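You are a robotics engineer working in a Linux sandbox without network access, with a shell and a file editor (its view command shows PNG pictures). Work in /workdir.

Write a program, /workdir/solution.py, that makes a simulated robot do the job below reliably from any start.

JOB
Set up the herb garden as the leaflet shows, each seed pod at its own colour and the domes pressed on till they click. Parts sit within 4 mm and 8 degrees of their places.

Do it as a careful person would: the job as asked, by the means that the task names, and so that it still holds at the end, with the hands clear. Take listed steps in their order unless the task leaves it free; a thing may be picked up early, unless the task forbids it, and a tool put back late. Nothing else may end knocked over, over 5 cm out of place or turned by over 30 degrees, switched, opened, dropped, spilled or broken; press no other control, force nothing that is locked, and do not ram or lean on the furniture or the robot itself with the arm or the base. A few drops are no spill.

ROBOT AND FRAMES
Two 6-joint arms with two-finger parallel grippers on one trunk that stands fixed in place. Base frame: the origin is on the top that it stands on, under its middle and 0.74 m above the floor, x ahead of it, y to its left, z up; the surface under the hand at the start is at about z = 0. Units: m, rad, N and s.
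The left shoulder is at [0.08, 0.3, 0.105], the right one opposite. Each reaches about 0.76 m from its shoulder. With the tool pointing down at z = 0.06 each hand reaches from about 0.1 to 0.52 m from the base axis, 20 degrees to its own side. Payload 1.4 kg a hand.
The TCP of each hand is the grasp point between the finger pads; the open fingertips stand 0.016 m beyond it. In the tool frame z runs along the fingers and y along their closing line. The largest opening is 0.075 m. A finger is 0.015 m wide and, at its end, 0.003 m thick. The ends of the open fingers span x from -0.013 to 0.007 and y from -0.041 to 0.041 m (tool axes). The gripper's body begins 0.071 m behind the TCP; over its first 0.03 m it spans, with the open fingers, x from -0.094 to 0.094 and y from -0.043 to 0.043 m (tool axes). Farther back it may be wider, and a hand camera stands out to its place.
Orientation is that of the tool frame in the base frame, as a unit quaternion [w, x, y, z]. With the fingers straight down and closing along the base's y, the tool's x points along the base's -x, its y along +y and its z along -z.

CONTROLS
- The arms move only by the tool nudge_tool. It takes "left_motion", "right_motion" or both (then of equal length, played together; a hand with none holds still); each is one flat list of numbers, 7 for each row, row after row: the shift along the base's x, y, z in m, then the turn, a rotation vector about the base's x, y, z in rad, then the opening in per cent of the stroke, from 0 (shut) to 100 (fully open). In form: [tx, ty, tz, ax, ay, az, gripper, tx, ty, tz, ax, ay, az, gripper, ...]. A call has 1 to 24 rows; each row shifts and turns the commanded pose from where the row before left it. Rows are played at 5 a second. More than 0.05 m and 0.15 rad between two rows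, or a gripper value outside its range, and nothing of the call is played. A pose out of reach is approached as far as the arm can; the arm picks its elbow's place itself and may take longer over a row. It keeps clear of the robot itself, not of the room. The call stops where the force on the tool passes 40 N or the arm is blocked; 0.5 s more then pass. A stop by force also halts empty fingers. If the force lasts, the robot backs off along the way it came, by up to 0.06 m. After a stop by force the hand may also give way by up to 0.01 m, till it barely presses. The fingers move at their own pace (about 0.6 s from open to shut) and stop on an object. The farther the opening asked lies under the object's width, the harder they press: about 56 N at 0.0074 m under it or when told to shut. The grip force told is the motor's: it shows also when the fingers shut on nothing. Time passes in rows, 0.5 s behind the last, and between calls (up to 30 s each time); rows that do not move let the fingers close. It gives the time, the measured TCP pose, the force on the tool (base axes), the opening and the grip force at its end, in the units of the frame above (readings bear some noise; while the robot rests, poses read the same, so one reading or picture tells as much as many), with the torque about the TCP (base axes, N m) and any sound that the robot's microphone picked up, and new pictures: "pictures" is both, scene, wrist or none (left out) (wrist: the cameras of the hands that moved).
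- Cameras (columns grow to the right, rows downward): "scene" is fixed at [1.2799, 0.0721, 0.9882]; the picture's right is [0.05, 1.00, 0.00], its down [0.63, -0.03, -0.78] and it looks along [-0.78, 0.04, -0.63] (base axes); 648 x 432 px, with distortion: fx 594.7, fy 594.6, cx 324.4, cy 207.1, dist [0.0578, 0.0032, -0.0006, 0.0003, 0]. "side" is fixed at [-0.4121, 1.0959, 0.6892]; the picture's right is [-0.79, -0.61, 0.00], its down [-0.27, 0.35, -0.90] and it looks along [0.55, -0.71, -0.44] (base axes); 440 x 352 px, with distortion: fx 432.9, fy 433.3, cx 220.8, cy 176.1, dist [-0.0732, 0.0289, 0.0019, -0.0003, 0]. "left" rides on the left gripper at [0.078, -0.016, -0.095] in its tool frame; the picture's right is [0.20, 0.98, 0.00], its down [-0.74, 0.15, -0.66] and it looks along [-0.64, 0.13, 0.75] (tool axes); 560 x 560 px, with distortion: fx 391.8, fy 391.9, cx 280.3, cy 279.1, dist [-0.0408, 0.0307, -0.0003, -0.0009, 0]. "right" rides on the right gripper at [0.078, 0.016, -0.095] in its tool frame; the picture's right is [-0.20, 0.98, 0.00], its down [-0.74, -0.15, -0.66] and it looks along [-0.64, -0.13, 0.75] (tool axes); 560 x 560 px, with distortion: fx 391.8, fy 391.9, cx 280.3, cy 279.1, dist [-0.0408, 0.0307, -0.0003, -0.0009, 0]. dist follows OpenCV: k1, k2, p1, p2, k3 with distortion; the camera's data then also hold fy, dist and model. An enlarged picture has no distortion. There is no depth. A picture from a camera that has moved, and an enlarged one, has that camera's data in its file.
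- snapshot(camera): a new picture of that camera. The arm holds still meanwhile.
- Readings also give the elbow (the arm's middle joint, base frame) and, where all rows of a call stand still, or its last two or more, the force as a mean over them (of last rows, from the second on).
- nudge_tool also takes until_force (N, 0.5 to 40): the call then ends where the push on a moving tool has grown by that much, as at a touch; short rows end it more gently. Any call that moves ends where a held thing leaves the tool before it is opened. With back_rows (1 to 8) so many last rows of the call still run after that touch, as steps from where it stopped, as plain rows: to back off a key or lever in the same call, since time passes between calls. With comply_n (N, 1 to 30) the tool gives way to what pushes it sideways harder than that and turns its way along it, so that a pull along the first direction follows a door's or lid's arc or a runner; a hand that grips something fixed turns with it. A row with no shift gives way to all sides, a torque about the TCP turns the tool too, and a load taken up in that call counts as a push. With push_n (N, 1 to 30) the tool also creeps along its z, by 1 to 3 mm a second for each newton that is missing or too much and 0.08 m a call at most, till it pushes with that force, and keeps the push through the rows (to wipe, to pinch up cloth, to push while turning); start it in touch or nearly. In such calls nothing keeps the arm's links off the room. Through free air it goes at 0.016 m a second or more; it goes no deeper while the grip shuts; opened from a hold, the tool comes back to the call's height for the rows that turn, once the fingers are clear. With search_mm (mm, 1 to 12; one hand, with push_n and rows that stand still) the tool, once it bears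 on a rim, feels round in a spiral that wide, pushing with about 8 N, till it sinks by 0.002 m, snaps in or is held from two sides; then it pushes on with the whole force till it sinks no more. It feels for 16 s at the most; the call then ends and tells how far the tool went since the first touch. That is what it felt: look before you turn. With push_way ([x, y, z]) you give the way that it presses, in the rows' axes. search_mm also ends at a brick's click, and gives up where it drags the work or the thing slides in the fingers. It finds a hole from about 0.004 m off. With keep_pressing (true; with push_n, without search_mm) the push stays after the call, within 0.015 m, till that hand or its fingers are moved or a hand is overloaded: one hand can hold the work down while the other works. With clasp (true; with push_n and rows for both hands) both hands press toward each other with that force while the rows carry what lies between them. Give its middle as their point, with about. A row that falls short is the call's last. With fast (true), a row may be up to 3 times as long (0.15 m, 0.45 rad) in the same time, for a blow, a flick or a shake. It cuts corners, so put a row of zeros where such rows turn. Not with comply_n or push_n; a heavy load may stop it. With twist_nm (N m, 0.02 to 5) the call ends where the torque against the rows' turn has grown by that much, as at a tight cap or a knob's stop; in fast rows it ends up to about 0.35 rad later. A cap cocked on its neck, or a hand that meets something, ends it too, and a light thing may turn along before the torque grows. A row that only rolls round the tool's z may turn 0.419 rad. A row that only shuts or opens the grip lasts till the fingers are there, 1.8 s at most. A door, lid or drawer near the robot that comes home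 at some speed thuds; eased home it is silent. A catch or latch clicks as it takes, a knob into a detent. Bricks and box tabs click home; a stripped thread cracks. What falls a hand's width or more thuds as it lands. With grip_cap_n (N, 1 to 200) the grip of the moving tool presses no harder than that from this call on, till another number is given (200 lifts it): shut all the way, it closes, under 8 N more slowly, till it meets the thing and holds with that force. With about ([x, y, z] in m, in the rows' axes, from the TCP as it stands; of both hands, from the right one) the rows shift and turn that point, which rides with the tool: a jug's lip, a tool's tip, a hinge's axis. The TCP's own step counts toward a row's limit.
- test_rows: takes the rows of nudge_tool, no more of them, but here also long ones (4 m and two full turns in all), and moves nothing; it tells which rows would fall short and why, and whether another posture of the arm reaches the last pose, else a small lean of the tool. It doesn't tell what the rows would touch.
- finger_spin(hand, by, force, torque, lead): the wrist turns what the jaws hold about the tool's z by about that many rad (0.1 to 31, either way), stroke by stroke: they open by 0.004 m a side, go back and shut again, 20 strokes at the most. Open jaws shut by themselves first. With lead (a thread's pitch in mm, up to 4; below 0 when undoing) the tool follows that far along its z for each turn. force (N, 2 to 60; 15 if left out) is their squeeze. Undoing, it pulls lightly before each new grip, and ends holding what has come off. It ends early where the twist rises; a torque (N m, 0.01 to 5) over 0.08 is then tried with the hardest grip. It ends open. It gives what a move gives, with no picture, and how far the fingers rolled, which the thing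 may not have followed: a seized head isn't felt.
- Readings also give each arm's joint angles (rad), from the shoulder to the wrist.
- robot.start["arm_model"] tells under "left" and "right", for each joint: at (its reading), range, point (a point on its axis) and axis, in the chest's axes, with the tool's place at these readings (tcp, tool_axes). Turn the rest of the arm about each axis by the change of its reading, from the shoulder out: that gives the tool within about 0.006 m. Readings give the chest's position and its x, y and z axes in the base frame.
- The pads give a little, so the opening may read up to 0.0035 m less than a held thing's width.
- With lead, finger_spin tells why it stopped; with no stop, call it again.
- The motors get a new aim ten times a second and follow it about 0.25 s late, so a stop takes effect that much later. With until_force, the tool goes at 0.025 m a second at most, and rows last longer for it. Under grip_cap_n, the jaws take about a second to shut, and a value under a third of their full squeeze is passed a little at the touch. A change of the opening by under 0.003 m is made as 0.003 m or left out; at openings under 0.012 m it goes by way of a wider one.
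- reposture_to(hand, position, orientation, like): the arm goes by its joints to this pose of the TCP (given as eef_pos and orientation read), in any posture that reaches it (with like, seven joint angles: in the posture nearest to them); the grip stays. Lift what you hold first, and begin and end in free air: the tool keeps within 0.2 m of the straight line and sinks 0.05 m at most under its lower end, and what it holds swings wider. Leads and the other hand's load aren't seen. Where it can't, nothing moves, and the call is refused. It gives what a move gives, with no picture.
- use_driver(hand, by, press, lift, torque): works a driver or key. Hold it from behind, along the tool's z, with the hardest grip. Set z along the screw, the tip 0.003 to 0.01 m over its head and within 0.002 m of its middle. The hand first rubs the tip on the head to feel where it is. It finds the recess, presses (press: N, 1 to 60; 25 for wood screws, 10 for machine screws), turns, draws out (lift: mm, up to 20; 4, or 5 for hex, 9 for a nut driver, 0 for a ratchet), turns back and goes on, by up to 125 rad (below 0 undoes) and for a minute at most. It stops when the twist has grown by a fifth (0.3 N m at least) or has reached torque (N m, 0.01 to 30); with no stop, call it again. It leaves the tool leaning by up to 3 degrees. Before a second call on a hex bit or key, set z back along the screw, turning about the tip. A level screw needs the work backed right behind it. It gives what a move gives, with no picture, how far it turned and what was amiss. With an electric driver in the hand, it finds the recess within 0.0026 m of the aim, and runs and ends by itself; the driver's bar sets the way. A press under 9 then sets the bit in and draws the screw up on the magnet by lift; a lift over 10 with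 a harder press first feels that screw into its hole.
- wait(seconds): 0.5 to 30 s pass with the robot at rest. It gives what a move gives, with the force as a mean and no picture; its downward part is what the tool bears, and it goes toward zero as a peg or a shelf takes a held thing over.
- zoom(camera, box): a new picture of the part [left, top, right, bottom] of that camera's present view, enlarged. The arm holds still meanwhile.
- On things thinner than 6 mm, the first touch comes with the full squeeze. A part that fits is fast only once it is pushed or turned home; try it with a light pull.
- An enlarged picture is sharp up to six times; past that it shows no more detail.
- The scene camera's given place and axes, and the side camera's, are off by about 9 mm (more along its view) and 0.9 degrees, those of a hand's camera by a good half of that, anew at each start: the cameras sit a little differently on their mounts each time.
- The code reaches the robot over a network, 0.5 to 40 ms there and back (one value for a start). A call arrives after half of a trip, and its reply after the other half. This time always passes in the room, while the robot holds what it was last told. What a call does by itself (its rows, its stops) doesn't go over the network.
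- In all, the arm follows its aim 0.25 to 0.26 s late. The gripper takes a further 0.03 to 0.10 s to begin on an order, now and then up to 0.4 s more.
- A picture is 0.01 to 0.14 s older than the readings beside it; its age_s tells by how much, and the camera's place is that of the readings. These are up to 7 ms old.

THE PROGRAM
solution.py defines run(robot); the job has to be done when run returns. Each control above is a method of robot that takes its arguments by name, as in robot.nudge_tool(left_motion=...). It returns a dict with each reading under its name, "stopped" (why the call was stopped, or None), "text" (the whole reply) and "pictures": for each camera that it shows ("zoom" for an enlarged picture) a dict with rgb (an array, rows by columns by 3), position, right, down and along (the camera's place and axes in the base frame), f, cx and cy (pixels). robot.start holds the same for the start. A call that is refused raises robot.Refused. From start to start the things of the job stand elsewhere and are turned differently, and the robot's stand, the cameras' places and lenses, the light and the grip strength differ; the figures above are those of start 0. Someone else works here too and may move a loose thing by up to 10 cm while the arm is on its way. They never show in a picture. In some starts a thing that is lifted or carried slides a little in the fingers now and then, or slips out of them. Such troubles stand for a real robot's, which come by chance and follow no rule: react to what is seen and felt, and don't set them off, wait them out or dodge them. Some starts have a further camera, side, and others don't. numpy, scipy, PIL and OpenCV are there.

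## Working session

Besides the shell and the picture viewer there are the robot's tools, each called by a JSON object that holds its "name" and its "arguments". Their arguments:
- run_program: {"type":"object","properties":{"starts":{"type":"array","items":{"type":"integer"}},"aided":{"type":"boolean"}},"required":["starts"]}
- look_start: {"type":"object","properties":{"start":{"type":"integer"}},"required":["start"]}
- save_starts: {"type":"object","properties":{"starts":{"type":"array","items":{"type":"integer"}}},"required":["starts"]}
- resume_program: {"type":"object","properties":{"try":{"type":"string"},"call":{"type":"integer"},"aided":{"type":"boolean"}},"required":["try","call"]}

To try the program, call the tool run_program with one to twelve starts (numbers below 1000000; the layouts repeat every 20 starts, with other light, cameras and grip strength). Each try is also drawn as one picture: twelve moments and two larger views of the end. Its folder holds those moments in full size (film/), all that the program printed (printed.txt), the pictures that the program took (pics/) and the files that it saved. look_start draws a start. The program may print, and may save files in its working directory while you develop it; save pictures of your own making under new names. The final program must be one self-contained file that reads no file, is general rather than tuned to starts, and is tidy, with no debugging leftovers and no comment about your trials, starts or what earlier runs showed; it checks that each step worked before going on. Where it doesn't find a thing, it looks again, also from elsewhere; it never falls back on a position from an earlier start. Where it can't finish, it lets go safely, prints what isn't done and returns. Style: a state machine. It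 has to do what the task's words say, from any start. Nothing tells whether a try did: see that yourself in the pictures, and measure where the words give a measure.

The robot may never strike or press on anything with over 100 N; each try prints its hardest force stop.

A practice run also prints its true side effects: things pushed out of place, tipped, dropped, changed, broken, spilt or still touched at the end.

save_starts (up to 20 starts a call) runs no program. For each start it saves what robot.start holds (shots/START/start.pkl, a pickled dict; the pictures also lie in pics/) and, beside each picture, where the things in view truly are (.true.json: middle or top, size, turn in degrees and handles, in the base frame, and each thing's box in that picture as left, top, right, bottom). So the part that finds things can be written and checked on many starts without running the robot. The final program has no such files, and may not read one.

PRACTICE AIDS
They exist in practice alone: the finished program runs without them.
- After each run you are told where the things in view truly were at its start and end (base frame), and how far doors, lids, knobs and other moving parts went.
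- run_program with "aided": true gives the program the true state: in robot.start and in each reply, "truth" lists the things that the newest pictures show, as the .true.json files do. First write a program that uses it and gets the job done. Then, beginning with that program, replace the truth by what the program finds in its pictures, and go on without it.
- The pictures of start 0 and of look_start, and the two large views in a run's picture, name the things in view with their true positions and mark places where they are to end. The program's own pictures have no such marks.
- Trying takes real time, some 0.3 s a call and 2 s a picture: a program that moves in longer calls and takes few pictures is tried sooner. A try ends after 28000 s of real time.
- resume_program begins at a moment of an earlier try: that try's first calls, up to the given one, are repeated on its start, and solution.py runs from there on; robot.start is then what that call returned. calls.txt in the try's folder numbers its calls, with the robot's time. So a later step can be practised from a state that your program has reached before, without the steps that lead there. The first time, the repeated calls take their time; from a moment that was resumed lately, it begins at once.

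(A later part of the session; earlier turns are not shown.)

```bash
cd /workdir && cat src/g_world.py
```

```text
# ----------------------------------------------------------------------------------------------
# Finding the things and keeping them in sight.

SURVEY_FLOOR = 0.16
WORK_AREA = np.array([0.12, -0.42, -2 * MM]), np.array([0.53, 0.7, 20 * MM])
# Where the left hand's camera looks, as x, y and roll; the right one mirrors it.
OUTLOOKS = ((0.33, 0.5, 60), (0.36, 0.3, 0), (0.28, 0.11, -90), (0.38, 0, -30), (0.24, -0.02, -30), (0.24, -0.17, -30))
WATCH_ROLL, WATCH_SLANT = 60 * DEG, 40 * DEG
LONGEST_SLIDES = np.array([7, 7, 10]) * MM    # of the fingers on a part that they still hold, along its axes


class World:
    def __init__(self, robot):
        self.belief = Filter()
        self.rig = Rig(robot, self.belief)
        self.everything = [Thing(kind, spec.shape, Frame(self.belief, None, self.belief.add(np.eye(4), np.zeros(6))))
                           for kind, spec in KINDS.items() for _ in range(spec.count)]
        self.tank = next(thing for thing in self.everything if thing.kind == "tank")
        self.label_votes = np.zeros((len(POT_HOLES), len(POD_COLOURS)))
        self.mirages = []    # kinds and places of what seemed a thing and was none
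        self.bounds = ()     # two corners of where things have been seen on the table

    @property
    def things(self):
        """The things whose places are known."""
        lost = [thing.frame for thing in self.everything if not thing.found]
        return [thing for thing in self.everything if not any(thing.frame.hangs_on(frame) for frame in lost)]

    def on_tank(self, thing):
        return thing.frame.hangs_on(self.tank.frame)

    def lose(self, thing):
        thing.frame.hang_on(None)
        thing.found = False

    def taken(self):
        return Solids([(thing.frame.pose(), thing.shape) for thing in self.things])

    def note_bounds(self):
        points = [point for thing in self.things if thing.frame.parent is None for point in thing.points()]
        if points:
            self.bounds = np.min([*self.bounds, *points], axis=0), np.max([*self.bounds, *points], axis=0)

    def room(self, arm, without=None, floor=20 * MM, alone=True):
        """The room that an arm has; alone, that is, once the other one is parked."""
        other = self.rig.other(arm)
        moving = [arm.hand] + ([without.frame] if without else [])
        things = [thing for thing in self.things if not any(thing.frame.hangs_on(frame) for frame in moving)]
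        return Room(arm, things, other.placed_shapes(parking(other) if alone else other.joints), self.bounds or WORK_AREA, floor)

    def travel(self, arm, goal, **options):
        """Goes along a route; where a leg falls short, it makes up for that before the next one."""
        if margin(goal) < 0:
            raise Blocked
        legs = self.room(arm, alone=False, **options).route(goal)
        for leg in legs:
            self.rig.sweep(arm, *leg)
            if leg is not legs[-1] and np.linalg.norm((arm.hand.pose() - arm.tool_at(leg[-1]))[:3, 3]) > 8 * MM:
                self.rig.sweep(arm, leg[-1])

    def rise(self, arm, height):
        self.rig.sweep(arm, *self.room(arm).climb(arm.joints, height))

    def park(self, arm, **options):
        if not parked(arm):
            self.travel(arm, parking(arm), **options)

    def watch(self, arm, point):
        """Points an arm's camera at a place from the side, for as long as the other arm works there."""
        q = self.room(arm, floor=0.1, alone=False).lookout(point, 0.25, WATCH_ROLL * arm.side, WATCH_SLANT)
        if q is not None:
            self.travel(arm, q)
            for each in self.rig.arms:
                self.belief.loosen(each.chain.link, np.full(6, 0.3 * DEG))

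    def fit(self, view, things=None):
        things = self.things if things is None else things
        return Fit(self.belief, view, things, [thing for thing in self.things if thing not in things])

    def hold_on(self, thing):
        """The point of a thing that lies between the pads, or None if it is in no hand."""
        held = any(thing.frame.parent is arm.hand for arm in self.rig.arms)
        return apply(inverse(thing.frame.link.value), PAD) if held else None

    def loosen(self, thing, sigma):
        hold = self.hold_on(thing)
        self.belief.loosen(thing.frame.link, sigma, pivot=np.zeros(3) if hold is None else hold)

    def observe(self, view, *wanted):
        """Fits all things to a view. Wanted ones that fit poorly are also sought somewhat farther off."""
        before, holds = self.belief.state(), {thing: self.hold_on(thing) for thing in wanted}
        fit = self.fit(view)
        for thing, scale in itertools.product(wanted, (1, 2.2)):
            spec, held = KINDS[thing.kind], holds[thing] is not None
            if fit.share(thing) and fit.support(thing) < spec.convincing:
                first = self.belief.state()
                self.belief.restore(before)
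                self.loosen(thing, scale * spec.doubt(held, thing.frame.parent is None))
                loosened, second = self.belief.state(), self.fit(view)
                likely = not held or np.linalg.norm((self.hold_on(thing) - holds[thing]) / LONGEST_SLIDES) < 1
                if likely and second.support(thing) > max(fit.support(thing) + 0.08, min(0.9 * spec.convincing, 0.52)):
                    fit, before = second, loosened
                else:
                    self.belief.restore(first)
        for thing, sight in fit.seen.items():
            if thing.kind == "deck":
                self.read_labels(sight)
        return fit

    def read_labels(self, sight):
        layers = DIRECTIONS + np.array([COLOUR_NAMES.index(colour) for colour in POD_COLOURS])
        for spot, pixel in zip(sight.spots_shown, sight.pixels[len(sight.shown):]):
            if sight.thing.shape.colours[spot] == "label":
                hole = np.abs(np.array(POT_HOLES)[:, 1] * MM - sight.thing.shape.spots[spot, 1]).argmin()
                self.label_votes[hole] += sight.view.evidence(layers, pixel, 1.0)

    def label_colours(self):
        """The colours of the deck's labels, hole by hole."""
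        votes = self.label_votes / np.maximum(self.label_votes.sum(1, keepdims=True), 1)
        return [POD_COLOURS[k] for k in linear_sum_assignment(-votes)[1]]

    def calibrate(self, arm):
        """Finds from the fingers in its picture how the hand's camera sits and what colour cast it has."""
        view = self.rig.view(arm)
        Fit(self.belief, view, [Thing("gripper", gripper_shape(arm.width), arm.hand)])
        grey = np.median(view.rgb[2::4, 2::4][view.covered], axis=0) + 1
        arm.balance = GRIPPER_GREY * grey.mean() / grey

    @contextlib.contextmanager
    def glance(self, arm, point, distance, roll, floor=SURVEY_FLOOR):
        """Points the hand's camera at a place and gives a list with the view, which is empty if it can't get there."""
        q, views = self.room(arm, floor=floor).lookout(point, distance, roll), []
        if q is not None:
            self.park(self.rig.other(arm), floor=floor)
            self.travel(arm, q, floor=floor)
            views.append(self.rig.view(arm, keep=True))
        try:
            yield views
        finally:
            for view in views:
                self.belief.remove(view.camera.parent.link)

    def outlooks(self):
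        return [(arm, np.array([x, y * arm.side, 0.03]), 0.36, roll * arm.side * DEG)
                for arm in self.rig.arms for x, y, roll in OUTLOOKS if y * arm.side > WORK_AREA[0][1]]

    def survey(self):
        """Looks the table over from above with both hands and finds what things these views show."""
        for arm in self.rig.arms:
            self.rise(arm, 0.22)
            self.rig.sweep(arm, parking(arm))
            self.calibrate(arm)
        with contextlib.ExitStack() as glances:
            views = [view for outlook in self.outlooks() for view in glances.enter_context(self.glance(*outlook))]
            for kind in KINDS:
                self.discover(kind, views)

    def search(self, enough, near, hints, fallen):
        """Looks for the missing things, first around a place and then everywhere, until enough are found.

        hints are rows of a thing, a frame and a pose in it where that thing may well be.
        Things of the fallen kinds are also sought lying down."""
        tops = [thing.points()[:, 2].max() for thing in self.everything if self.on_tank(thing) and not self.tank.found]
        floor = max([SURVEY_FLOOR] + tops)
        arms = sorted(self.rig.arms, key=lambda arm: np.linalg.norm(arm.foot.pose()[:3, 3] - near) + 0.2 * bool(arm.held))
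        outlooks = [(arm, near, 0.3, RANDOM.choice((-60, 0, 60)) * DEG) for arm in (arms[0], *arms)]
        outlooks += sorted(self.outlooks(), key=lambda outlook: np.linalg.norm(outlook[1] - near))
        for outlook in outlooks:
            with self.glance(*outlook, floor) as views:
                for view in views:
                    self.review(view)
                    self.follow_up(hints, view)
                new = [thing for kind in KINDS for thing in self.discover(kind, views)]
                new += [thing for kind in fallen for thing in self.discover(kind, views, fallen=True)]
            for thing in new:
                self.confirm(thing, (outlook[0], self.rig.other(outlook[0])), floor)
            if views and enough():
                return
        self.mirages.clear()

    def follow_up(self, hints, view):
        for thing, parent, local in hints:
            middle = apply((parent.pose() if parent else np.eye(4)) @ local, thing.shape.extent()[0])
            if not thing.found and self.free_for(thing, middle):
                self.adopt(thing, parent, local, view, [view])

    def inspect(self, thing, arms, floor=0.1):
        """How well a look from a new side, by the first arm that gets one, bears a thing out; None if there is none."""
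        for arm in arms:
            distance, roll = 0.16 + 1.5 * thing.shape.extent()[1], RANDOM.choice((-60, 60)) * DEG
            with self.glance(arm, thing.middle(), distance, roll, floor) as views:
                for fit in [self.observe(view, thing) for view in views]:
                    if fit.share(thing) > 0.2:
                        return fit.support(thing)
        return None

    def confirm(self, thing, arms, floor):
        """Forgets a thing that one view has shown if a view from elsewhere does not bear it out."""
        middle, support = thing.middle(), self.inspect(thing, arms, floor)
        if support is not None and support < 0.8 * KINDS[thing.kind].convincing:
            self.mirages.append((thing.kind, middle))
            self.lose(thing)
            thing.frame.put(None, np.eye(4), np.zeros(6))

    def free_for(self, thing, middle):
        """Whether no other thing of its kind is known to be at this place."""
        return all(np.linalg.norm(other.middle() - middle) > 20 * MM for other in self.things if other.kind == thing.kind)

    def review(self, view):
        """Gives up the loose things that a view should show plainly and does not."""
        fit = self.observe(view)
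        for thing in fit.missed:
            if thing.frame.parent is None and fit.share(thing) > 0.5:
                self.lose(thing)

    def discover(self, kind, views, fallen=False):
        """Scans views for the missing things of a kind. Takes up and returns those that all the views bear out."""
        spec, taken = KINDS[kind], self.taken()
        missing = [thing for thing in self.everything if thing.kind == kind and not thing.found]
        candidates, new, tries = [], [], 6 + 2 * len(missing)
        for view, (rest, low, high) in itertools.product(views, self.haunts(kind, fallen) if missing else ()):
            scan = Scan(spec.shape, view, rest, spec.headings if abs(rest[2, 2]) > 0.99 else 2 * np.pi)
            candidates += [(score, inverse(view.camera.pose()) @ place, view, rest, (low[2] + high[2]) / 2)
                           for score, place in scan.best(low, high, taken, 2 + len(missing))]
        for _, seen, view, *resting in sorted(candidates, key=lambda item: -item[0]):
            middle = apply(view.camera.pose() @ seen, spec.shape.extent()[0])
            refuted = any(other == kind and np.linalg.norm(place - middle) < 12 * MM for other, place in self.mirages)
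            if len(new) < len(missing) and tries and not refuted and self.taken().distance(middle[None])[0] > 4 * MM:
                tries -= 1
                if self.adopt(missing[len(new)], view.camera, seen, view, views, resting):
                    new.append(missing[len(new)])
        return new

    def haunts(self, kind, fallen):
        """Rows of an attitude in which a kind of thing may rest and two corners of where it may do so."""
        spec, (low, high) = KINDS[kind], np.array(WORK_AREA)
        if spec.large:
            low[2] = high[2] = 0 if kind == "tank" else 12 * MM
        if not fallen:
            return [(np.eye(4), low, high)]
        rows = [(rest, low, high) for rest in spec.rests()]
        for deck in self.things:
            if deck.kind == "deck" and self.on_tank(deck) and not spec.large:
                corners = deck.points().min(0), deck.points().max(0)
                corners[0][2], corners[1][2] = deck.frame.pose()[2, 3] + np.array([2, 12]) * MM
                rows += [(rest, *corners) for rest in (np.eye(4), *spec.rests())]
        return rows

    def adopt(self, thing, parent, local, first, views, resting=None):
        """Takes a thing up at a pose in some frame, if a first view and then the others bear that out.

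        resting is its attitude and the height of what it rests on."""
        belief, spec, frame, before = self.belief, KINDS[thing.kind], thing.frame, self.belief.state()
        tilt = 3 if resting or spec.large else 6
        frame.put(parent, local, spread(7 if resting else 3, (tilt, tilt, 4 if spec.headings else 0.1)))
        frame.hang_on(None)
        if resting:
            rest, height = resting
            place = frame.pose() @ inverse(rest)
            level = pose((*place[:2, 3], height), rot(Z, heading(place))) @ rest
            tilt = 0.4 if rest[2, 2] > 0.99 else 3
            frame.pin(None, level, spread((99, 99, 0.5 if thing is self.tank else 7), (tilt, tilt, 99)), rest)
        thing.found, evidence = True, []
        for view in sorted(views, key=lambda view: view is not first):
            fit = self.fit(view, [thing])
            if view is first and fit.support(thing) < spec.convincing:
                break
            evidence.append(fit.share(thing) * np.array([1, fit.support(thing), fit.tint(thing)]))
        share, support, tint = sum(evidence, np.zeros(3))
        thing.found = share > 0.35 and support > 0.7 * spec.convincing * share and tint > 0.2 * share
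        if not thing.found:
            belief.restore(before)
        return thing.found
```

```bash
cd /workdir && cat src/h_job.py
```

```text
# ----------------------------------------------------------------------------------------------
# The job.

MOST_SETBACKS = 10
MOST_PUSHES = 3
SEATED = 3 * MM            # the height over its seat up to which a part needs no push
NEARLY_SEATED = 4.5 * MM
ARM_GIVE = 3 * MM          # by which the readings overstate how deep a fingertip has pushed
TILTS = (45 * DEG, 75 * DEG)    # of the fingers against a part's axis: the most that is good, and that will do
SET_DOWN_FORCE = 5
CLICK_FORCES = (10, 16, 21, 26)
WIGGLES = (0, 1.4 * MM, 2 * MM)


class State(Enum):
    SURVEY = auto()     # find the things
    CHOOSE = auto()     # take the leaflet's next step and plan it
    FIND = auto()       # look for what is missing
    REACH = auto()      # bring the fingers round the part
    GRASP = auto()      # shut them and lift
    CARRY = auto()      # take the part over its seat
    ALIGN = auto()      # line it up
    INSERT = auto()     # lower it home
    SLIP_ON = auto()    # work a dome over its collar
    RELEASE = auto()    # let go and back off
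    CHECK = auto()      # see whether it sits
    PRESS = auto()      # push it home from above
    RECOVER = auto()    # get clear after a trouble
    FINISH = auto()     # clear the hands and tell what is not done
    DONE = auto()


@dataclass(eq=False)
class Step:
    """One part of the leaflet: it goes to a seat on the part of an earlier step."""
    kind: str
    base: "Step" = None
    seat: tuple = (0, 0, 0)
    label: int = None         # a pod goes by the colour of this label
    part: Thing = None        # once it sits
    clicked: bool = False
    staged: bool = False      # whether it has been set down on the way
    pushes: int = 0           # with a fingertip, since the part was put in
    setbacks: int = 0

    def local(self):
        return pose(np.array(self.seat) * MM)

    def place(self):
        return self.base.part.frame.pose() @ self.local()

    def misfit(self, part):
        """How far a part lies to the side of the seat, how far above it, and how far it is turned."""
        spec, offset = KINDS[self.kind], inverse(self.place()) @ part.frame.pose()
        turn = abs(heading(offset)) if spec.headings else 0.0
        return np.linalg.norm(apply(offset, spec.depth * MM * Z)[:2]), offset[2, 3], max(lean(offset), turn)

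    def entered_by(self, part):
        """Whether a part is so placed that a push from above may take it home."""
        spec, (aside, height, turn) = KINDS[self.kind], self.misfit(part)
        return aside < 5 * MM and turn < 7 * DEG and -5 * MM < height < (spec.snug if spec.clicks else spec.depth + 2) * MM


def leaflet():
    tank = Step("tank")
    deck = Step("deck", tank, (0, 0, 66))
    pots = [Step("pot", deck, (*hole, -36.3)) for hole in POT_HOLES]
    post = Step("post", tank, (*SOCKET, 65.5))
    return [tank, Step("pump", tank, (*CRADLE, 7)), deck, Step("gauge", deck, (*GAUGE_HOLE, -44.2)), *pots,
            *(Step("pod", pot, (0, 0, 4), label) for label, pot in enumerate(pots)),
            *(Step("dome", pot, (0, 0, 46.3)) for pot in pots), post, Step("lamp", post, (0, 0, 116))]


def shows_grille(sight, side):
    """Whether a long face of the pump shows the bars of its grille."""
    across = np.linspace(-13, 13, 53)
    points = np.array([[(15 * side, y, z) for y in across] for z in (10, 14, 18)]) * MM
    light = cv2.remap(sight.view.tones[..., 0], sight.pixels_of(points).astype(np.float32), None, cv2.INTER_LINEAR).mean(0)
    return abs((light - light.mean()) @ np.exp(2j * np.pi * across / 4.1)) / len(across) > 0.015


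class Job:
    def __init__(self, robot):
        self.world = World(robot)
        self.rig, self.belief = self.world.rig, self.world.belief
        self.steps = leaflet()
        self.step, self.arm = self.steps[0], self.rig.arms[0]
        self.part = self.plan = self.trouble = None
        self.origin = None              # where the part last rested on the table
        self.base = self.goal = None    # it is on its way to this pose on this thing, or on the table
        self.spots = []                 # flat places where a part may be set down

    def run(self):
        state = State.SURVEY
        while state is not State.DONE:
            state = self.advance(state)

    def advance(self, state):
        clicks = self.rig.clicks
        try:
            following = getattr(self, state.name.lower())()
        except Trouble as trouble:
            self.trouble = trouble
            self.step.setbacks += 1
            following = State.RECOVER if self.step.setbacks < MOST_SETBACKS + 4 else State.FINISH
        if self.rig.clicks > clicks and self.spec.clicks and state in (State.SLIP_ON, State.PRESS):
            self.step.clicked = True
        return following

    # What the states share.

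    @property
    def spec(self):
        return KINDS[self.step.kind]

    def loose_parts(self):
        used = [step.part for step in self.steps]
        return [thing for thing in self.world.things if thing.kind == self.step.kind and thing not in used]

    def all_at_hand(self):
        return self.world.tank.found and bool(self.loose_parts())

    def target(self):
        return self.base.frame.pose() @ self.goal if self.base else self.goal

    def grasping(self, distance):
        """The tool's pose at a distance behind its grip on the part."""
        return backed(self.part.frame.pose() @ self.plan.tool, distance)

    def seating(self, height):
        """The tool's pose with the held part at a height over its goal."""
        return raised(self.target(), height) @ inverse(self.part.frame.link.value)

    def height(self):
        return self.step.misfit(self.part)[1]

    def pads(self):
        return apply(self.arm.hand.pose(), PAD)

    def slide(self):
        """How far the pads are from where they were meant to hold the part."""
        return np.linalg.norm(self.pads() - apply(self.grasping(0), PAD))

    def unsettle(self, thing, shift_mm, turn_deg):
        """Allows for a thing having been pushed a little."""
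        spin = turn_deg if KINDS[thing.kind].headings else 0
        self.world.loosen(thing, spread(shift_mm, (turn_deg, turn_deg, spin)))

    def look(self, may_be_hidden=False):
        """Takes pictures with the arms that are at work. They have to show the part and, near its seat, the garden."""
        world, part, other = self.world, self.part, self.rig.other(self.arm)
        near = self.base and np.linalg.norm((self.target() - part.frame.pose())[:2, 3]) < 40 * MM
        fits = [world.observe(self.rig.view(arm), part, *([world.tank] if near else []))
                for arm in ([self.arm] if parked(other) else [self.arm, other])]
        seen = {thing for fit in fits for thing in fit.seen}
        if near and any(fit.share(world.tank) > 0.15 for fit in fits) and not any(map(world.on_tank, seen - {part})):
            raise Unseen(world.tank)
        if part not in seen and (not may_be_hidden or any(fit.lacks(part) for fit in fits)):
            raise Unseen(part)
        return next((fit for fit in fits[::-1] if part in fit.seen), fits[-1])

    def servo(self, goal, onward, point, tolerance):
        """Corrects and looks until a point of the tool is in line with its goal. Returns by how much it is still off."""
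        for count in itertools.count():
            tool, hand = goal(), self.arm.hand.pose()
            miss = apply(hand, point) - apply(tool, point)
            aside, askew = np.linalg.norm(np.cross(miss, onward)), np.linalg.norm(rotvec((inverse(tool) @ hand)[:3, :3]))
            if count == 3 or (aside < tolerance * (1 + count / 4) and abs(miss @ onward) < 3 * MM and askew < 1.2 * DEG):
                return aside
            self.rig.settle(self.arm, tool, onward, point, 0.7 * tolerance)
            self.look(may_be_hidden=True)

    def put_back(self):
        self.base, self.goal = None, self.origin
        return State.CARRY

    def let_go(self):
        arm, part, level = self.arm, self.part, self.part.frame.pose()[2, 3]
        self.rig.ease(arm)
        arm.held = None
        part.frame.hang_on(self.base and self.base.frame)
        part.frame.link.value = raised(part.frame.link.value, min(level - part.frame.pose()[2, 3], 0))
        self.unsettle(part, (1, 1, 1.5), 1.5)
        self.rig.open_to(arm, self.plan.grip.width * MM + PLAY)
        self.rig.withdraw(arm, backed(arm.hand.pose(), STANDOFF))

    # The states.

    def survey(self):
        self.world.survey()
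        self.spots = [thing.frame.pose()[:3, 3] for thing in self.world.things if thing.kind == "dome"]
        return State.CHOOSE

    def choose(self):
        self.world.note_bounds()
        for step in self.steps:
            if step.part and not step.part.found:
                step.part = None
        step = next((step for step in self.steps if step.part is None), None)
        if step is None or step.setbacks >= MOST_SETBACKS:
            return State.FINISH
        if step is not self.step:
            self.step, self.part, self.origin, self.trouble = step, None, None, None
        if step.label is not None:
            step.kind = self.world.label_colours()[step.label] + " pod"
        if not self.all_at_hand():
            return State.FIND
        if step.base is None:
            step.part = self.world.tank
            return State.CHOOSE
        parts = sorted(self.loose_parts(), key=lambda thing: np.linalg.norm((thing.frame.pose() - step.place())[:3, 3]))
        if step.entered_by(parts[0]) and (step.pushes < MOST_PUSHES or step.clicked):
            self.part, self.base, self.goal = parts[0], step.base.part, step.local()
            self.part.frame.hang_on(self.base.frame)
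            return State.CHECK
        for steepest, self.base, self.part in itertools.product(TILTS, (step.base.part, None), parts):
            self.plan = self.plan_move(steepest)
            if self.plan:
                self.arm = self.plan.arm
                self.goal = inverse(self.base.frame.pose()) @ self.plan.goal if self.base else self.plan.goal
                return State.REACH
        step.setbacks += 3
        return State.FIND

    def plan_move(self, steepest):
        """Plans the part's way to its seat or, with no base, to where it can be taken anew."""
        spec, start, place = self.spec, self.part.frame.pose(), self.step.place()
        rooms = [self.world.room(arm, self.part, self.part.points()[:, 2].min()) for arm in self.rig.arms]
        if self.base:
            return plan_transfer(rooms, spec, start, place, spec.hover * MM, steepest, whim=float(self.step.setbacks > 1))
        here = np.r_[apply(start, np.array(spec.grips[0].point) * MM)[:2], rooms[0].floor]
        spots = [here] if spec.flat or lean(start) > 45 * DEG else self.spots
        return plan_staging(rooms, spec, start, place, spots, steepest)

    def find(self):
        lost = [thing.middle() for thing in (self.world.tank, self.part, *self.world.everything)
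                if thing and not thing.found and thing.kind in ("tank", self.step.kind)]
        near = next(place for place in (*lost, *self.spots, np.mean(WORK_AREA, 0)) if place[0] > WORK_AREA[0][0])
        hints = [(thing, None, thing.frame.pose()) for thing in self.world.everything]
        if self.step.base and self.world.tank.found:
            hints += [(thing, self.step.base.part.frame, raised(self.step.local(), height * MM))
                      for thing in self.world.everything if thing.kind == self.step.kind for height in {0, self.spec.snug}]
        fallen = [self.step.kind] if isinstance(self.trouble, Slipped) or self.step.setbacks >= 3 else []
        self.world.search(self.all_at_hand, near * [1, 1, 0.5], hints, fallen)
        if not self.all_at_hand():
            self.step.setbacks += 3
        if self.arm.held:
            return State.CARRY if self.world.tank.found else self.put_back()
        return State.CHOOSE

    def reach(self):
        arm, part, planned = self.arm, self.part, self.part.frame.pose()
        self.world.park(self.rig.other(arm))
        arm.opening = self.plan.grip.width * MM + PLAY
        self.world.travel(arm, arm.joints_for(self.grasping(STANDOFF)))
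        sight = self.look().seen[part]
        facing = unit(inverse(sight.relative())[:3, 3])[0]
        if part.kind == "pump" and abs(facing) > 0.3 and shows_grille(sight, np.sign(facing)) != (facing < 0):
            part.frame.turn_round()
        moved = log(inverse(planned) @ part.frame.pose())
        if np.linalg.norm(moved[:3]) > 20 * MM or np.linalg.norm(moved[3:]) > 12 * DEG:
            self.step.setbacks += 1
            return State.CHOOSE
        onward = self.grasping(0)[:3, 2]
        self.servo(lambda: self.grasping(STANDOFF), onward, PAD, 3 * MM)
        self.rig.glide(arm, self.grasping(0))
        self.look()
        if self.servo(lambda: self.grasping(0), onward, PAD, 2 * MM) > 4.5 * MM:
            raise Blocked
        return State.GRASP

    def grasp(self):
        arm, part, width = self.arm, self.part, self.plan.grip.width * MM
        if self.origin is None or not self.world.on_tank(part):
            self.origin = part.frame.pose()
        part.frame.hang_on(arm.hand)
        self.rig.open_to(arm, 0, self.spec.squeeze)
        self.unsettle(part, 1.5, 1.5)
        self.look(may_be_hidden=True)
        if not width - 4.5 * MM < arm.width < width + 1.5 * MM or self.slide() > 6.5 * MM:
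            raise Blocked
        arm.held, arm.least_width = part, min(0.6 * arm.width, arm.width - 3 * MM)
        self.step.clicked, self.step.pushes = False, 0
        self.rig.withdraw(arm, raised(arm.hand.pose(), LIFT))
        self.unsettle(part, 0.7, 1.5)
        self.look(may_be_hidden=True)
        return State.CARRY

    def carry(self):
        arm, goal = self.arm, self.goal
        for turn in filter(self.spec.turnable, np.array([0, 15, -15, 30, -30, 60, -60, 180, 0]) * DEG):
            self.goal = goal @ pose(rotation=rot(Z, turn))
            reachable = min(margin(arm.joints_for(self.seating(height))) for height in (0, self.plan.hover)) > 0.02
            if reachable:
                break
        if self.base and (not reachable or self.step.setbacks >= MOST_SETBACKS):
            return self.put_back()
        self.world.park(self.rig.other(arm))
        self.world.travel(arm, arm.joints_for(self.seating(self.plan.hover)))
        self.unsettle(self.part, 0.5, 1)
        if self.base and self.spec.hides_seat:
            self.world.watch(self.rig.other(arm), self.target()[:3, 3])
        return State.ALIGN

    def align(self):
        in_hole = self.base or (not self.spec.flat and self.goal[2, 3] < 10 * MM)
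        entry, tolerance = ((self.spec.depth + 5) * MM, 0.9 * MM) if in_hole else (6 * MM, 4 * MM)
        if self.look().lacks(self.base) and not self.spec.clicks:
            if self.world.observe(self.rig.view(self.arm), self.base).lacks(self.base):
                raise Unseen(self.base)
        self.servo(lambda: self.seating(max(self.plan.hover, entry)), -Z, self.part.frame.link.value[:3, 3], tolerance + 1.6 * MM)
        self.poise(entry, tolerance)
        return State.SLIP_ON if self.base and self.spec.clicks else State.INSERT

    def poise(self, height, tolerance):
        self.rig.glide(self.arm, self.seating(height))
        self.unsettle(self.part, 0.3, 0.3)
        self.look(may_be_hidden=True)
        self.servo(lambda: self.seating(height), -Z, self.part.frame.link.value[:3, 3], tolerance)

    def slip_on(self):
        """Lowers a dome over its collar; where it keeps catching on the rim, the hand feels it in.

        It is never lifted by much, since it might take its pot along."""
        arm, spec = self.arm, self.spec
        for _ in range(2):
            self.rig.lower(arm, self.seating(3 * MM))
            if self.sunk() < spec.snug * MM:
                self.push(spec.push)
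                return State.RELEASE
            self.rig.ease(arm)
            self.poise((spec.depth + 5) * MM, 0.9 * MM)
        self.rig.lower(arm, self.seating(spec.depth * MM))
        self.rig.press(arm, spec.push, search_mm=3)
        return State.RELEASE

    def insert(self):
        arm, spec, step = self.arm, self.spec, self.step
        if not self.base:
            self.rig.lower(arm, self.seating(2 * MM))
            self.rig.press(arm, SET_DOWN_FORCE)
            step.setbacks += step.staged
            step.staged = True
            return State.RELEASE
        for radius in WIGGLES:
            if radius:
                self.wiggle(radius)
            self.rig.lower(arm, self.seating(2 * MM))
            if self.sunk() < (spec.depth - 5) * MM:
                if self.push_home():
                    return State.RELEASE
                break
        step.setbacks += 1
        self.rig.ease(arm)
        self.rig.withdraw(arm, raised(arm.hand.pose(), (spec.depth + 10) * MM - self.height()))
        self.unsettle(self.part, 1, 1.5)
        return State.CARRY

    def push_home(self):
        """Pushes a held part that has entered its seat. Returns whether it may then be let go."""
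        spec, step = self.spec, self.step
        for force in (spec.push,) if spec.snug else (spec.push, min(spec.push + 10, spec.squeeze)):
            self.push(force)
            if self.sunk() < NEARLY_SEATED:
                break
        aside, height, _ = step.misfit(self.part)
        if spec.snug:
            return height < spec.snug * MM and aside < max(1.5 * MM, (spec.depth * MM - height) / 2)
        return (aside < 12 * MM and abs(height) < NEARLY_SEATED) or (step.setbacks and step.entered_by(self.part))

    def push(self, force):
        """Presses the held part down and eases off. Its seat guides it while the soft arm gives way to the side."""
        arm, frame, level = self.arm, self.part.frame, self.pads()[2]
        frame.hang_on(self.base.frame)
        try:
            self.rig.press(arm, force)
            frame.link.value = raised(frame.link.value, -np.clip(level - self.pads()[2], 0, max(self.height(), 0)))
            self.rig.ease(arm)
        finally:
            frame.hang_on(arm.hand)

    def wiggle(self, radius):
        """Leads the part round in small circles while it sinks past the rim of its seat."""
        shares = np.linspace(0, 1, 22)
        heights = (self.spec.depth + 1 - 5 * shares) * MM
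        offsets = [rot(Z, 7 * np.pi * share) @ X * radius * min(1.3 - 0.6 * share, 8 - 8 * share) for share in shares]
        path = [self.arm.joints_for(pose(offset) @ self.seating(height)) for offset, height in zip(offsets, heights)]
        if min(map(margin, path)) > 0:
            self.rig.follow(self.arm, path)

    def sunk(self):
        """How high the held part still is after a push, which may have slid the fingers along it."""
        part = self.part
        self.unsettle(part, (0.7, 0.7, 2), 1)
        if 0 < -self.height() < LONGEST_SLIDES[2]:
            part.frame.link.value = part.frame.link.value @ pose(-self.height() * Z)
        if not KINDS[self.base.kind].large:
            self.unsettle(self.base, (1, 1, 0), 0.5)
        self.look(may_be_hidden=True)
        return self.height()

    def release(self):
        self.let_go()
        if not self.base:
            self.unsettle(self.part, 1, 3)
            self.part.frame.pin(None, self.goal, spread(99, (1, 1, 99)), pose(rotation=self.goal[:3, :3]))
        elif self.spec.clicks:
            self.part.frame.put(self.base.frame, raised(self.goal, 3 * MM), spread((1.2, 1.2, 4), (5, 5, 0)))
        return State.CHECK

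    def check(self):
        step, part = self.step, self.part
        if step.clicked:
            step.part = part
            part.frame.put(self.base.frame, step.local(), spread(0.7, (1, 1, 0)))
            return State.CHOOSE
        support = self.look(may_be_hidden=True).support(part)
        if not self.base:
            return State.CHOOSE
        doubtful = support < 0.8 * self.spec.convincing or not step.entered_by(part)
        if doubtful or (self.height() > SEATED and not self.spec.clicks):
            self.unsettle(part, 1.5, 2)
            support = self.world.inspect(part, (self.arm, self.rig.other(self.arm))) or support
        if not support:
            raise Unseen(part)
        low = self.height() < (NEARLY_SEATED if step.pushes == MOST_PUSHES else SEATED)
        if self.spec.clicks:
            pushed_enough = step.pushes == MOST_PUSHES and step.setbacks > 2
        else:
            pushed_enough = step.pushes or not self.spec.snug
        if step.entered_by(part) and low and pushed_enough:
            step.part = part
            seated = step.local() @ pose(rotation=rot(Z, heading(part.frame.link.value)))
            part.frame.pin(self.base.frame, seated, spread((2, 2, 0.5), (1, 1, 99)))
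            return State.CHOOSE
        if step.entered_by(part) and step.pushes < MOST_PUSHES:
            return State.PRESS
        step.setbacks += 1
        return State.CHOOSE

    def press(self):
        part, clicks = self.part, self.rig.clicks
        top = np.array(self.spec.top) * MM
        self.step.pushes += 1
        arm, rotation = plan_press([self.world.room(arm) for arm in self.rig.arms], apply(part.frame.pose(), top))
        self.arm = arm

        def over(height):
            return pose(apply(part.frame.pose(), top) + height * Z, rotation) @ pose(-FINGERTIP)

        self.world.park(self.rig.other(arm))
        self.world.travel(arm, arm.joints_for(over(25 * MM)))
        self.rig.open_to(arm, 0, 10)
        self.look()
        self.servo(lambda: over(10 * MM), -Z, FINGERTIP, 1.5 * MM)
        self.rig.lower(arm, over(2 * MM))
        for force in CLICK_FORCES if self.spec.clicks else (self.spec.push + 4 * self.step.pushes,):
            self.rig.press(arm, force)
            if self.rig.clicks > clicks or np.linalg.norm((over(0) - arm.hand.pose())[:2, 3]) > 6 * MM:
                break
        sunk = np.clip((over(0) - arm.hand.pose())[2, 3] - ARM_GIVE, 0, max(self.height(), 0))
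        part.frame.link.value = raised(part.frame.link.value, -sunk)
        self.rig.ease(arm)
        self.rig.withdraw(arm, raised(arm.hand.pose(), 25 * MM))
        self.unsettle(part, (1, 1, 3), 3)
        return State.CHECK

    def recover(self):
        arm, part, trouble = self.arm, self.part, self.trouble
        unseen = trouble.args[0] if isinstance(trouble, Unseen) else None
        if isinstance(trouble, Slipped):
            arm.held = None
            self.world.lose(part)
        self.rig.ease(arm)
        if arm.held and unseen is part and not self.base:
            self.rig.lower(arm, self.seating(0))
            return State.RELEASE
        if part and part.frame.parent is arm.hand and not arm.held:
            self.base = None
            self.let_go()
        elif arm.opening and not arm.held:
            self.rig.withdraw(arm, backed(arm.hand.pose(), STANDOFF / 2))
        self.world.rise(arm, max(arm.hand.pose()[2, 3] + 40 * MM, 0.2))
        if unseen and unseen is not arm.held:
            self.world.lose(unseen)
        if arm.held and unseen and unseen is not self.world.tank:
            return self.put_back()
        return State.FIND

    def finish(self):
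        with contextlib.suppress(Trouble):
            if self.arm.held:
                self.base = None
                self.rig.lower(self.arm, raised(self.arm.hand.pose(), -self.part.points()[:, 2].min()))
                self.rig.press(self.arm, 4)
                self.let_go()
        for arm in self.rig.arms:
            with contextlib.suppress(Trouble):
                self.world.park(arm)
        left = [step.kind for step in self.steps if step.part is None or (KINDS[step.kind].clicks and not step.clicked)]
        print("Not done: " + ", ".join(left) if left else "The herb garden is set up.")
        return State.DONE


def run(robot):
    Job(robot).run()
```

```bash
cd /workdir && cat mk.sh && ls dev sv runs && cat dev/lib.py dev/sv.py dev/sv2.py dev/t6.py dev/t5.py
```

```text
#!/bin/bash
# usage: mk.sh 'dict(...)' [extra.py]
cd /workdir
{ cat src/*.py dev/hook.py; sed "s|^_cfg = CFG|_cfg = $1|" dev/log.py; [ -n "$2" ] && cat $2; } > solution.py
python -c "import ast;ast.parse(open('solution.py').read())"
dev:
Ws.pkl
col.py
cover.py
creep.py
crop.py
ctl1.py
ctl2.py
d1.py
domes.py
e1.py
e2.py
e3.py
e4.py
e5.py
ed.py
err.py
fing.pkl
fing.py
fit0.py
fit1.py
fit2.py
fit3.py
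hook.py
k0.py
k1.py
kin.py
lampfit.py
lib.py
log.py
mod0.py
mot0.py
mot1.py
ortho.py
p1.py
p2.py
par.json
pic.py
r1.py
replay.py
sheet.py
show.py
sub.py
sum.py
sv.py
sv2.py
t.py
t2.py
t3.py
t4.py
t5.py
t6.py
t7.py
tr8.py
tr9.py
views.pkl
vis0.py
wb.py
wid.py
x1.py
x10.py
x2.py
x3.py
x4.py
x5.py
x6.py
x7.py
x8.py
x9.py

runs:
002_start13
003_start11
004_start11
005_start11
006_start1
006_start6
007_start2
007_start5
008_start5
009_start10
009_start4
010_start24
010_start30
010_start37
011_start1
012_start1
013_start1
014_start1
015_start1
016_start1
017_start1
018_start3
019_start3
020_start25
020_start46
021_start12
021_start14
021_start25
021_start46
021_start7
021_start8
022_start14
023_start14
024_start1
024_start10
024_start2
024_start4
024_start5
024_start6
025_start0
025_start15
025_start16
025_start9
026_start0
026_start15
026_start17
026_start18
026_start19
026_start9
027_start0
027_start15
027_start17
028_start0
028_start15
028_start17
028_start18
028_start19
028_start3
028_start7
028_start9
029_start0
029_start15
029_start18
029_start3
030_start10
030_start15
030_start18
030_start3
030_start7
031_start101
031_start104
031_start108
031_start112
031_start114
031_start116
032_start101
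032_start108
032_start112
032_start114
032_start116
033_start101
033_start108
033_start112
033_start114
033_start116
034_start122
034_start125
034_start126
034_start131
034_start132
034_start133
035_start140
035_start143
035_start147
035_start149
035_start150
035_start155
036_start112
036_start147
036_start150
036_start155

sv:
031_start101.pkl
031_start104.pkl
031_start108.pkl
031_start112.pkl
031_start114.pkl
031_start116.pkl
034_start122.pkl
034_start125.pkl
034_start126.pkl
034_start131.pkl
034_start132.pkl
034_start133.pkl
035_start140.pkl
035_start143.pkl
import sys,glob,pickle,json,time
sys.path.insert(0,'/workdir/dev')
from sheet import sheet
for _f in sorted(glob.glob('/workdir/src/*.py')): exec(compile(open(_f).read(),_f,'exec'))
exec(open('/workdir/dev/hook.py').read())
def drawfit(fit,scale=1,flip=None):
    im=cv2.resize(fit.view.rgb,None,fx=scale,fy=scale,interpolation=cv2.INTER_CUBIC)
    for group,c in((fit.seen,(0,255,0)),(fit.missed,(255,0,0))):
        for s in group.values():
            for u,n in zip((s.pixels+.5)*scale-.5,s.normals):
                t=n[::-1]*[1,-1]*1.5; cv2.line(im,tuple(((u-t)*16).round().astype(int)),tuple(((u+t)*16).round().astype(int)),c,1,cv2.LINE_AA,4)
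    return im[::-1,::-1] if (im.shape[0]==im.shape[1] if flip is None else flip) else im
def report(fit):
    return ' '.join(f"{'' if g is fit.seen else '!'}{t.kind.split()[0]}:{s.support()[0]:.2f}/{s.support()[1]:.1f}/{s.share:.1f}" for g in(fit.seen,fit.missed) for t,s in g.items())
def xyzh(T): return np.r_[T[:3,3]*1e3,heading(T)/DEG].round().astype(int)
class Fake:
    def __init__(s,start): s.start=pickle.load(open(f'/workdir/shots/{start}/start.pkl','rb'))
exec(open('/workdir/dev/lib.py').read())
from pic import pictures, picture
import re
class Replay:
    def __init__(s, run):
        st=int(run.split('start')[1]); s.start=pickle.load(open(f'/workdir/shots/{st%20}/start.pkl','rb')); s.Refused=KeyError
    def snapshot(s, camera): return {'pictures':{camera:s.pic}}
def survey_views(run):
    log=open(f'/workdir/runs/{run}/log.txt').read(); end=int(re.search(r'CHOOSE n=(\d+)',log).group(1))
    mot=[json.loads(l) for l in open(f'/workdir/runs/{run}/mot.txt')]
    r=Replay(run); w=World(r); views=[]; cal=set()
    for a in w.rig.arms: a.chain.joints=np.array(next(m for m in mot if m['arm']==a.name)['q0'])
    for n,f in pictures(run).items():
        if n>end: break
        for a in w.rig.arms:
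            ms=[m for m in mot if m['arm']==a.name and m['n']<n]
            if ms: a.chain.joints=np.array(ms[-1]['q'])
        a=next(a for a in w.rig.arms if a.name in f.split('/')[-1]); r.pic=picture(f)
        if a not in cal: cal.add(a); w.calibrate(a)
        else: views.append(w.rig.view(a,keep=True)); views[-1].name=a.name[0]+str(n)
    return w,views
def listing(w): return ' | '.join(f"{t.kind} {xyzh(t.frame.pose())}" for t in w.things)
if __name__=='__main__':
    for run in sys.argv[1:]:
        w,views=survey_views(run); t0=time.time()
        _fit=World.fit
        def fit(self,view,things=None):
            f=_fit(self,view,things)
            if report(f) and os.environ.get('V'): print('   ',view.name,report(f))
            return f
        World.fit=fit
        for kind in KINDS:
            new=w.discover(kind,views)
            if os.environ.get('V'): print(kind,[xyzh(t.frame.pose()) for t in new])
        World.fit=_fit
        print(run,'%.0fs'%(time.time()-t0),len(w.things),listing(w))
        for v in views: print('  ',v.name,report(w.fit(v)))
exec(open('/workdir/dev/sv.py').read().split("if __name__")[0])
import collections
for run in sys.argv[1:]:
    w,views=survey_views(run); t0=time.time()
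    for kind in KINDS: w.discover(kind,views)
    odd=[f"{t.kind}{xyzh(t.frame.pose())}" for t in w.things if not KINDS[t.kind].large and min(abs(t.frame.pose()[0,3]-x) for x in {'dome':(.235,),'pot':(.385,)}.get(t.kind,(.309,) if 'pod' in t.kind else (.463,)))>.014]
    print(run,'%.0fs'%(time.time()-t0),len(w.things),'missing',[t.kind for t in w.everything if not t.found],'odd',odd,flush=True)
exec(open('/workdir/dev/sv.py').read().split("if __name__")[0])
os.makedirs('/workdir/sv',exist_ok=True)
for d in sorted(glob.glob('/workdir/runs/03[145]_*')):
    run=os.path.basename(d)
    if os.path.exists(f'/workdir/sv/{run}.pkl'): continue
    w,views=survey_views(run)
    for kind in KINDS:
        if kind!='post': w.discover(kind,views)
    pickle.dump((w,views),open(f'/workdir/sv/{run}.pkl','wb')); print(run,len(w.things),flush=True)
exec(open('/workdir/dev/sv.py').read().split("if __name__")[0])
w,views=survey_views(sys.argv[1])
A=World.adopt; pics=[]
def ad(self,thing,parent,local,first,views,resting=None):
    if thing.kind!='post': return A(self,thing,parent,local,first,views,resting)
    F=self.fit; log_=[]
    def f(view,things=None):
        r=F(view,things); log_.append('%d:%.2f/%.1f'%(views.index(view),r.support(thing),r.share(thing)))
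        if r.share(thing): pics.append(drawfit(r))
        return r
    self.fit=f; st=self.belief.state(); p=xyzh(parent.pose()@local); r=A(self,thing,parent,local,first,views,resting); del self.fit
    print(p,xyzh(thing.frame.pose()),r,log_); thing.found=False; self.belief.restore(st); return False
World.adopt=ad
B=Scan.best
def b(self,*a):
    r=B(self,*a)
    if self.shape is KINDS['post'].shape: print('scan',views.index(self.view),[('%.2f'%s,xyzh(p).tolist()) for s,p in r])
    return r
Scan.best=b
for kind in KINDS: w.discover(kind,views)
pics=pics[:6]
while len(pics)%3: pics.append(0*pics[0])
cv2.imwrite('pics/a.png',np.vstack([np.hstack(pics[k:k+3]) for k in range(0,len(pics),3)])[:,:,::-1])
```

```bash
cd /workdir && cat dev/x10.py dev/t7.py; cat dev/hooks.py 2>/dev/null | head -220
```

```text
def extra(job):
    s = job.steps
    job.steps = [s[0], s[2], s[4], s[6], s[8], s[10], s[12], s[14]]
    state = State.SURVEY
    tr = open('trials.txt', 'w', buffering=1)
    def note(tag, k=0, **more):
        T = job.rig.robot.__dict__.get('truth') or []
        T = T['things'] if isinstance(T, dict) else T
        d, p = job.part.frame.pose(), job.base.frame.pose()
        def near(name, at):
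            c = [t for t in T if t['name'] == name and np.linalg.norm(np.array(t['centre']) - at) < .025]
            return c[0] if c else None
        cd, cp = apply(d, 21 * MM * Z), apply(p, 29 * MM * Z)
        cam = job.arm.camera.pose()[:3, 3]; cam2 = job.rig.other(job.arm).camera.pose()[:3, 3]
        rel = inverse(job.target()) @ d
        _print(json.dumps(dict(tag=tag, k=k, n=job.rig.robot.n, dome=s.index(job.step), arm=job.arm.name, est=((cd - cp) * 1e3).round(2).tolist(), rim=((d - job.target())[:3, 3] * 1e3).round(2).tolist(), lean=round(lean(rel) / DEG, 1),
              td=near('pod dome', cd), tp=near('net pot', cp), view=((cd - cam) * 1e3).round().tolist(), view2=((cd - cam2) * 1e3).round().tolist(), parked=bool(parked(job.rig.other(job.arm))), F=job.arm.force.tolist(), **more)), file=tr)
    for dome in (s[12], s[14]):
        while not (state is State.SLIP_ON and job.step is dome):
            P(state.name, job.rig.robot.n); state = job.advance(state)
            if state is State.DONE: return True
        arm, rig, part, goal = job.arm, job.rig, job.part, job.goal
        try:
            note('single')
            job.world.watch(rig.other(arm), job.target()[:3, 3])
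            job.look(True); note('double')
            for k, yaw in enumerate((0, 0, 0, 9, 9, 18, 18, -9, -9, 0)):
                job.goal = goal @ pose(rotation=rot(Z, yaw * DEG))
                if min(margin(arm.joints_for(job.seating(h))) for h in (0, .02)) < .03: job.goal = goal
                n = rig.robot.n; job.poise(17 * MM, 0.7 * MM)
                if job.look(True).lacks(job.base): P('POT GONE?')
                note('poised', k, calls=rig.robot.n - n); c = rig.clicks
                rig.lower(arm, job.seating(5 * MM)); h = job.sunk()
                note('lowered', k)
                if rig.clicks > c: dome.clicked = True; break
                rig.ease(arm); rig.withdraw(arm, job.seating(19 * MM)); job.unsettle(part, 0.5, 1)
            state = State.RELEASE if dome.clicked else State.ALIGN
        except Trouble as t:
            P('BENCH TROUBLE', repr(t)); job.trouble = t; state = State.RECOVER
        while job.step is dome and state is not State.DONE:
            P(state.name, job.rig.robot.n); state = job.advance(State.FINISH if job.step.setbacks > 3 else state)
    return True
import json,glob,sys,numpy as np
for f in sorted(glob.glob(f'/workdir/runs/{sys.argv[1]}_*/trials.txt')):
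    print(f.split('/')[-2],end='')
    for l in open(f):
        d=json.loads(l)
        if not(d['td'] and d['tp']): continue
        h=(d['td']['centre'][2]-d['tp']['centre'][2])*1e3-38.3
        if d['tag'] in('single','double'): print('\n  '*(d['tag']=='single')+f"{d['tag']} {d['lean']}/{d['td']['tilt']}",end=' | ')
        elif d['tag']=='poised': print(f"{d['lean']:.0f}/{d['td']['tilt']}>",end='')
        else: print(f"{d['lean']:.0f}/{d['td']['tilt']} h{h:.0f} F{d['F'][2]:.0f}",end='; ')
    print()
d=json.loads(open(f).readline()); print(d['td'],d['tp'])
```

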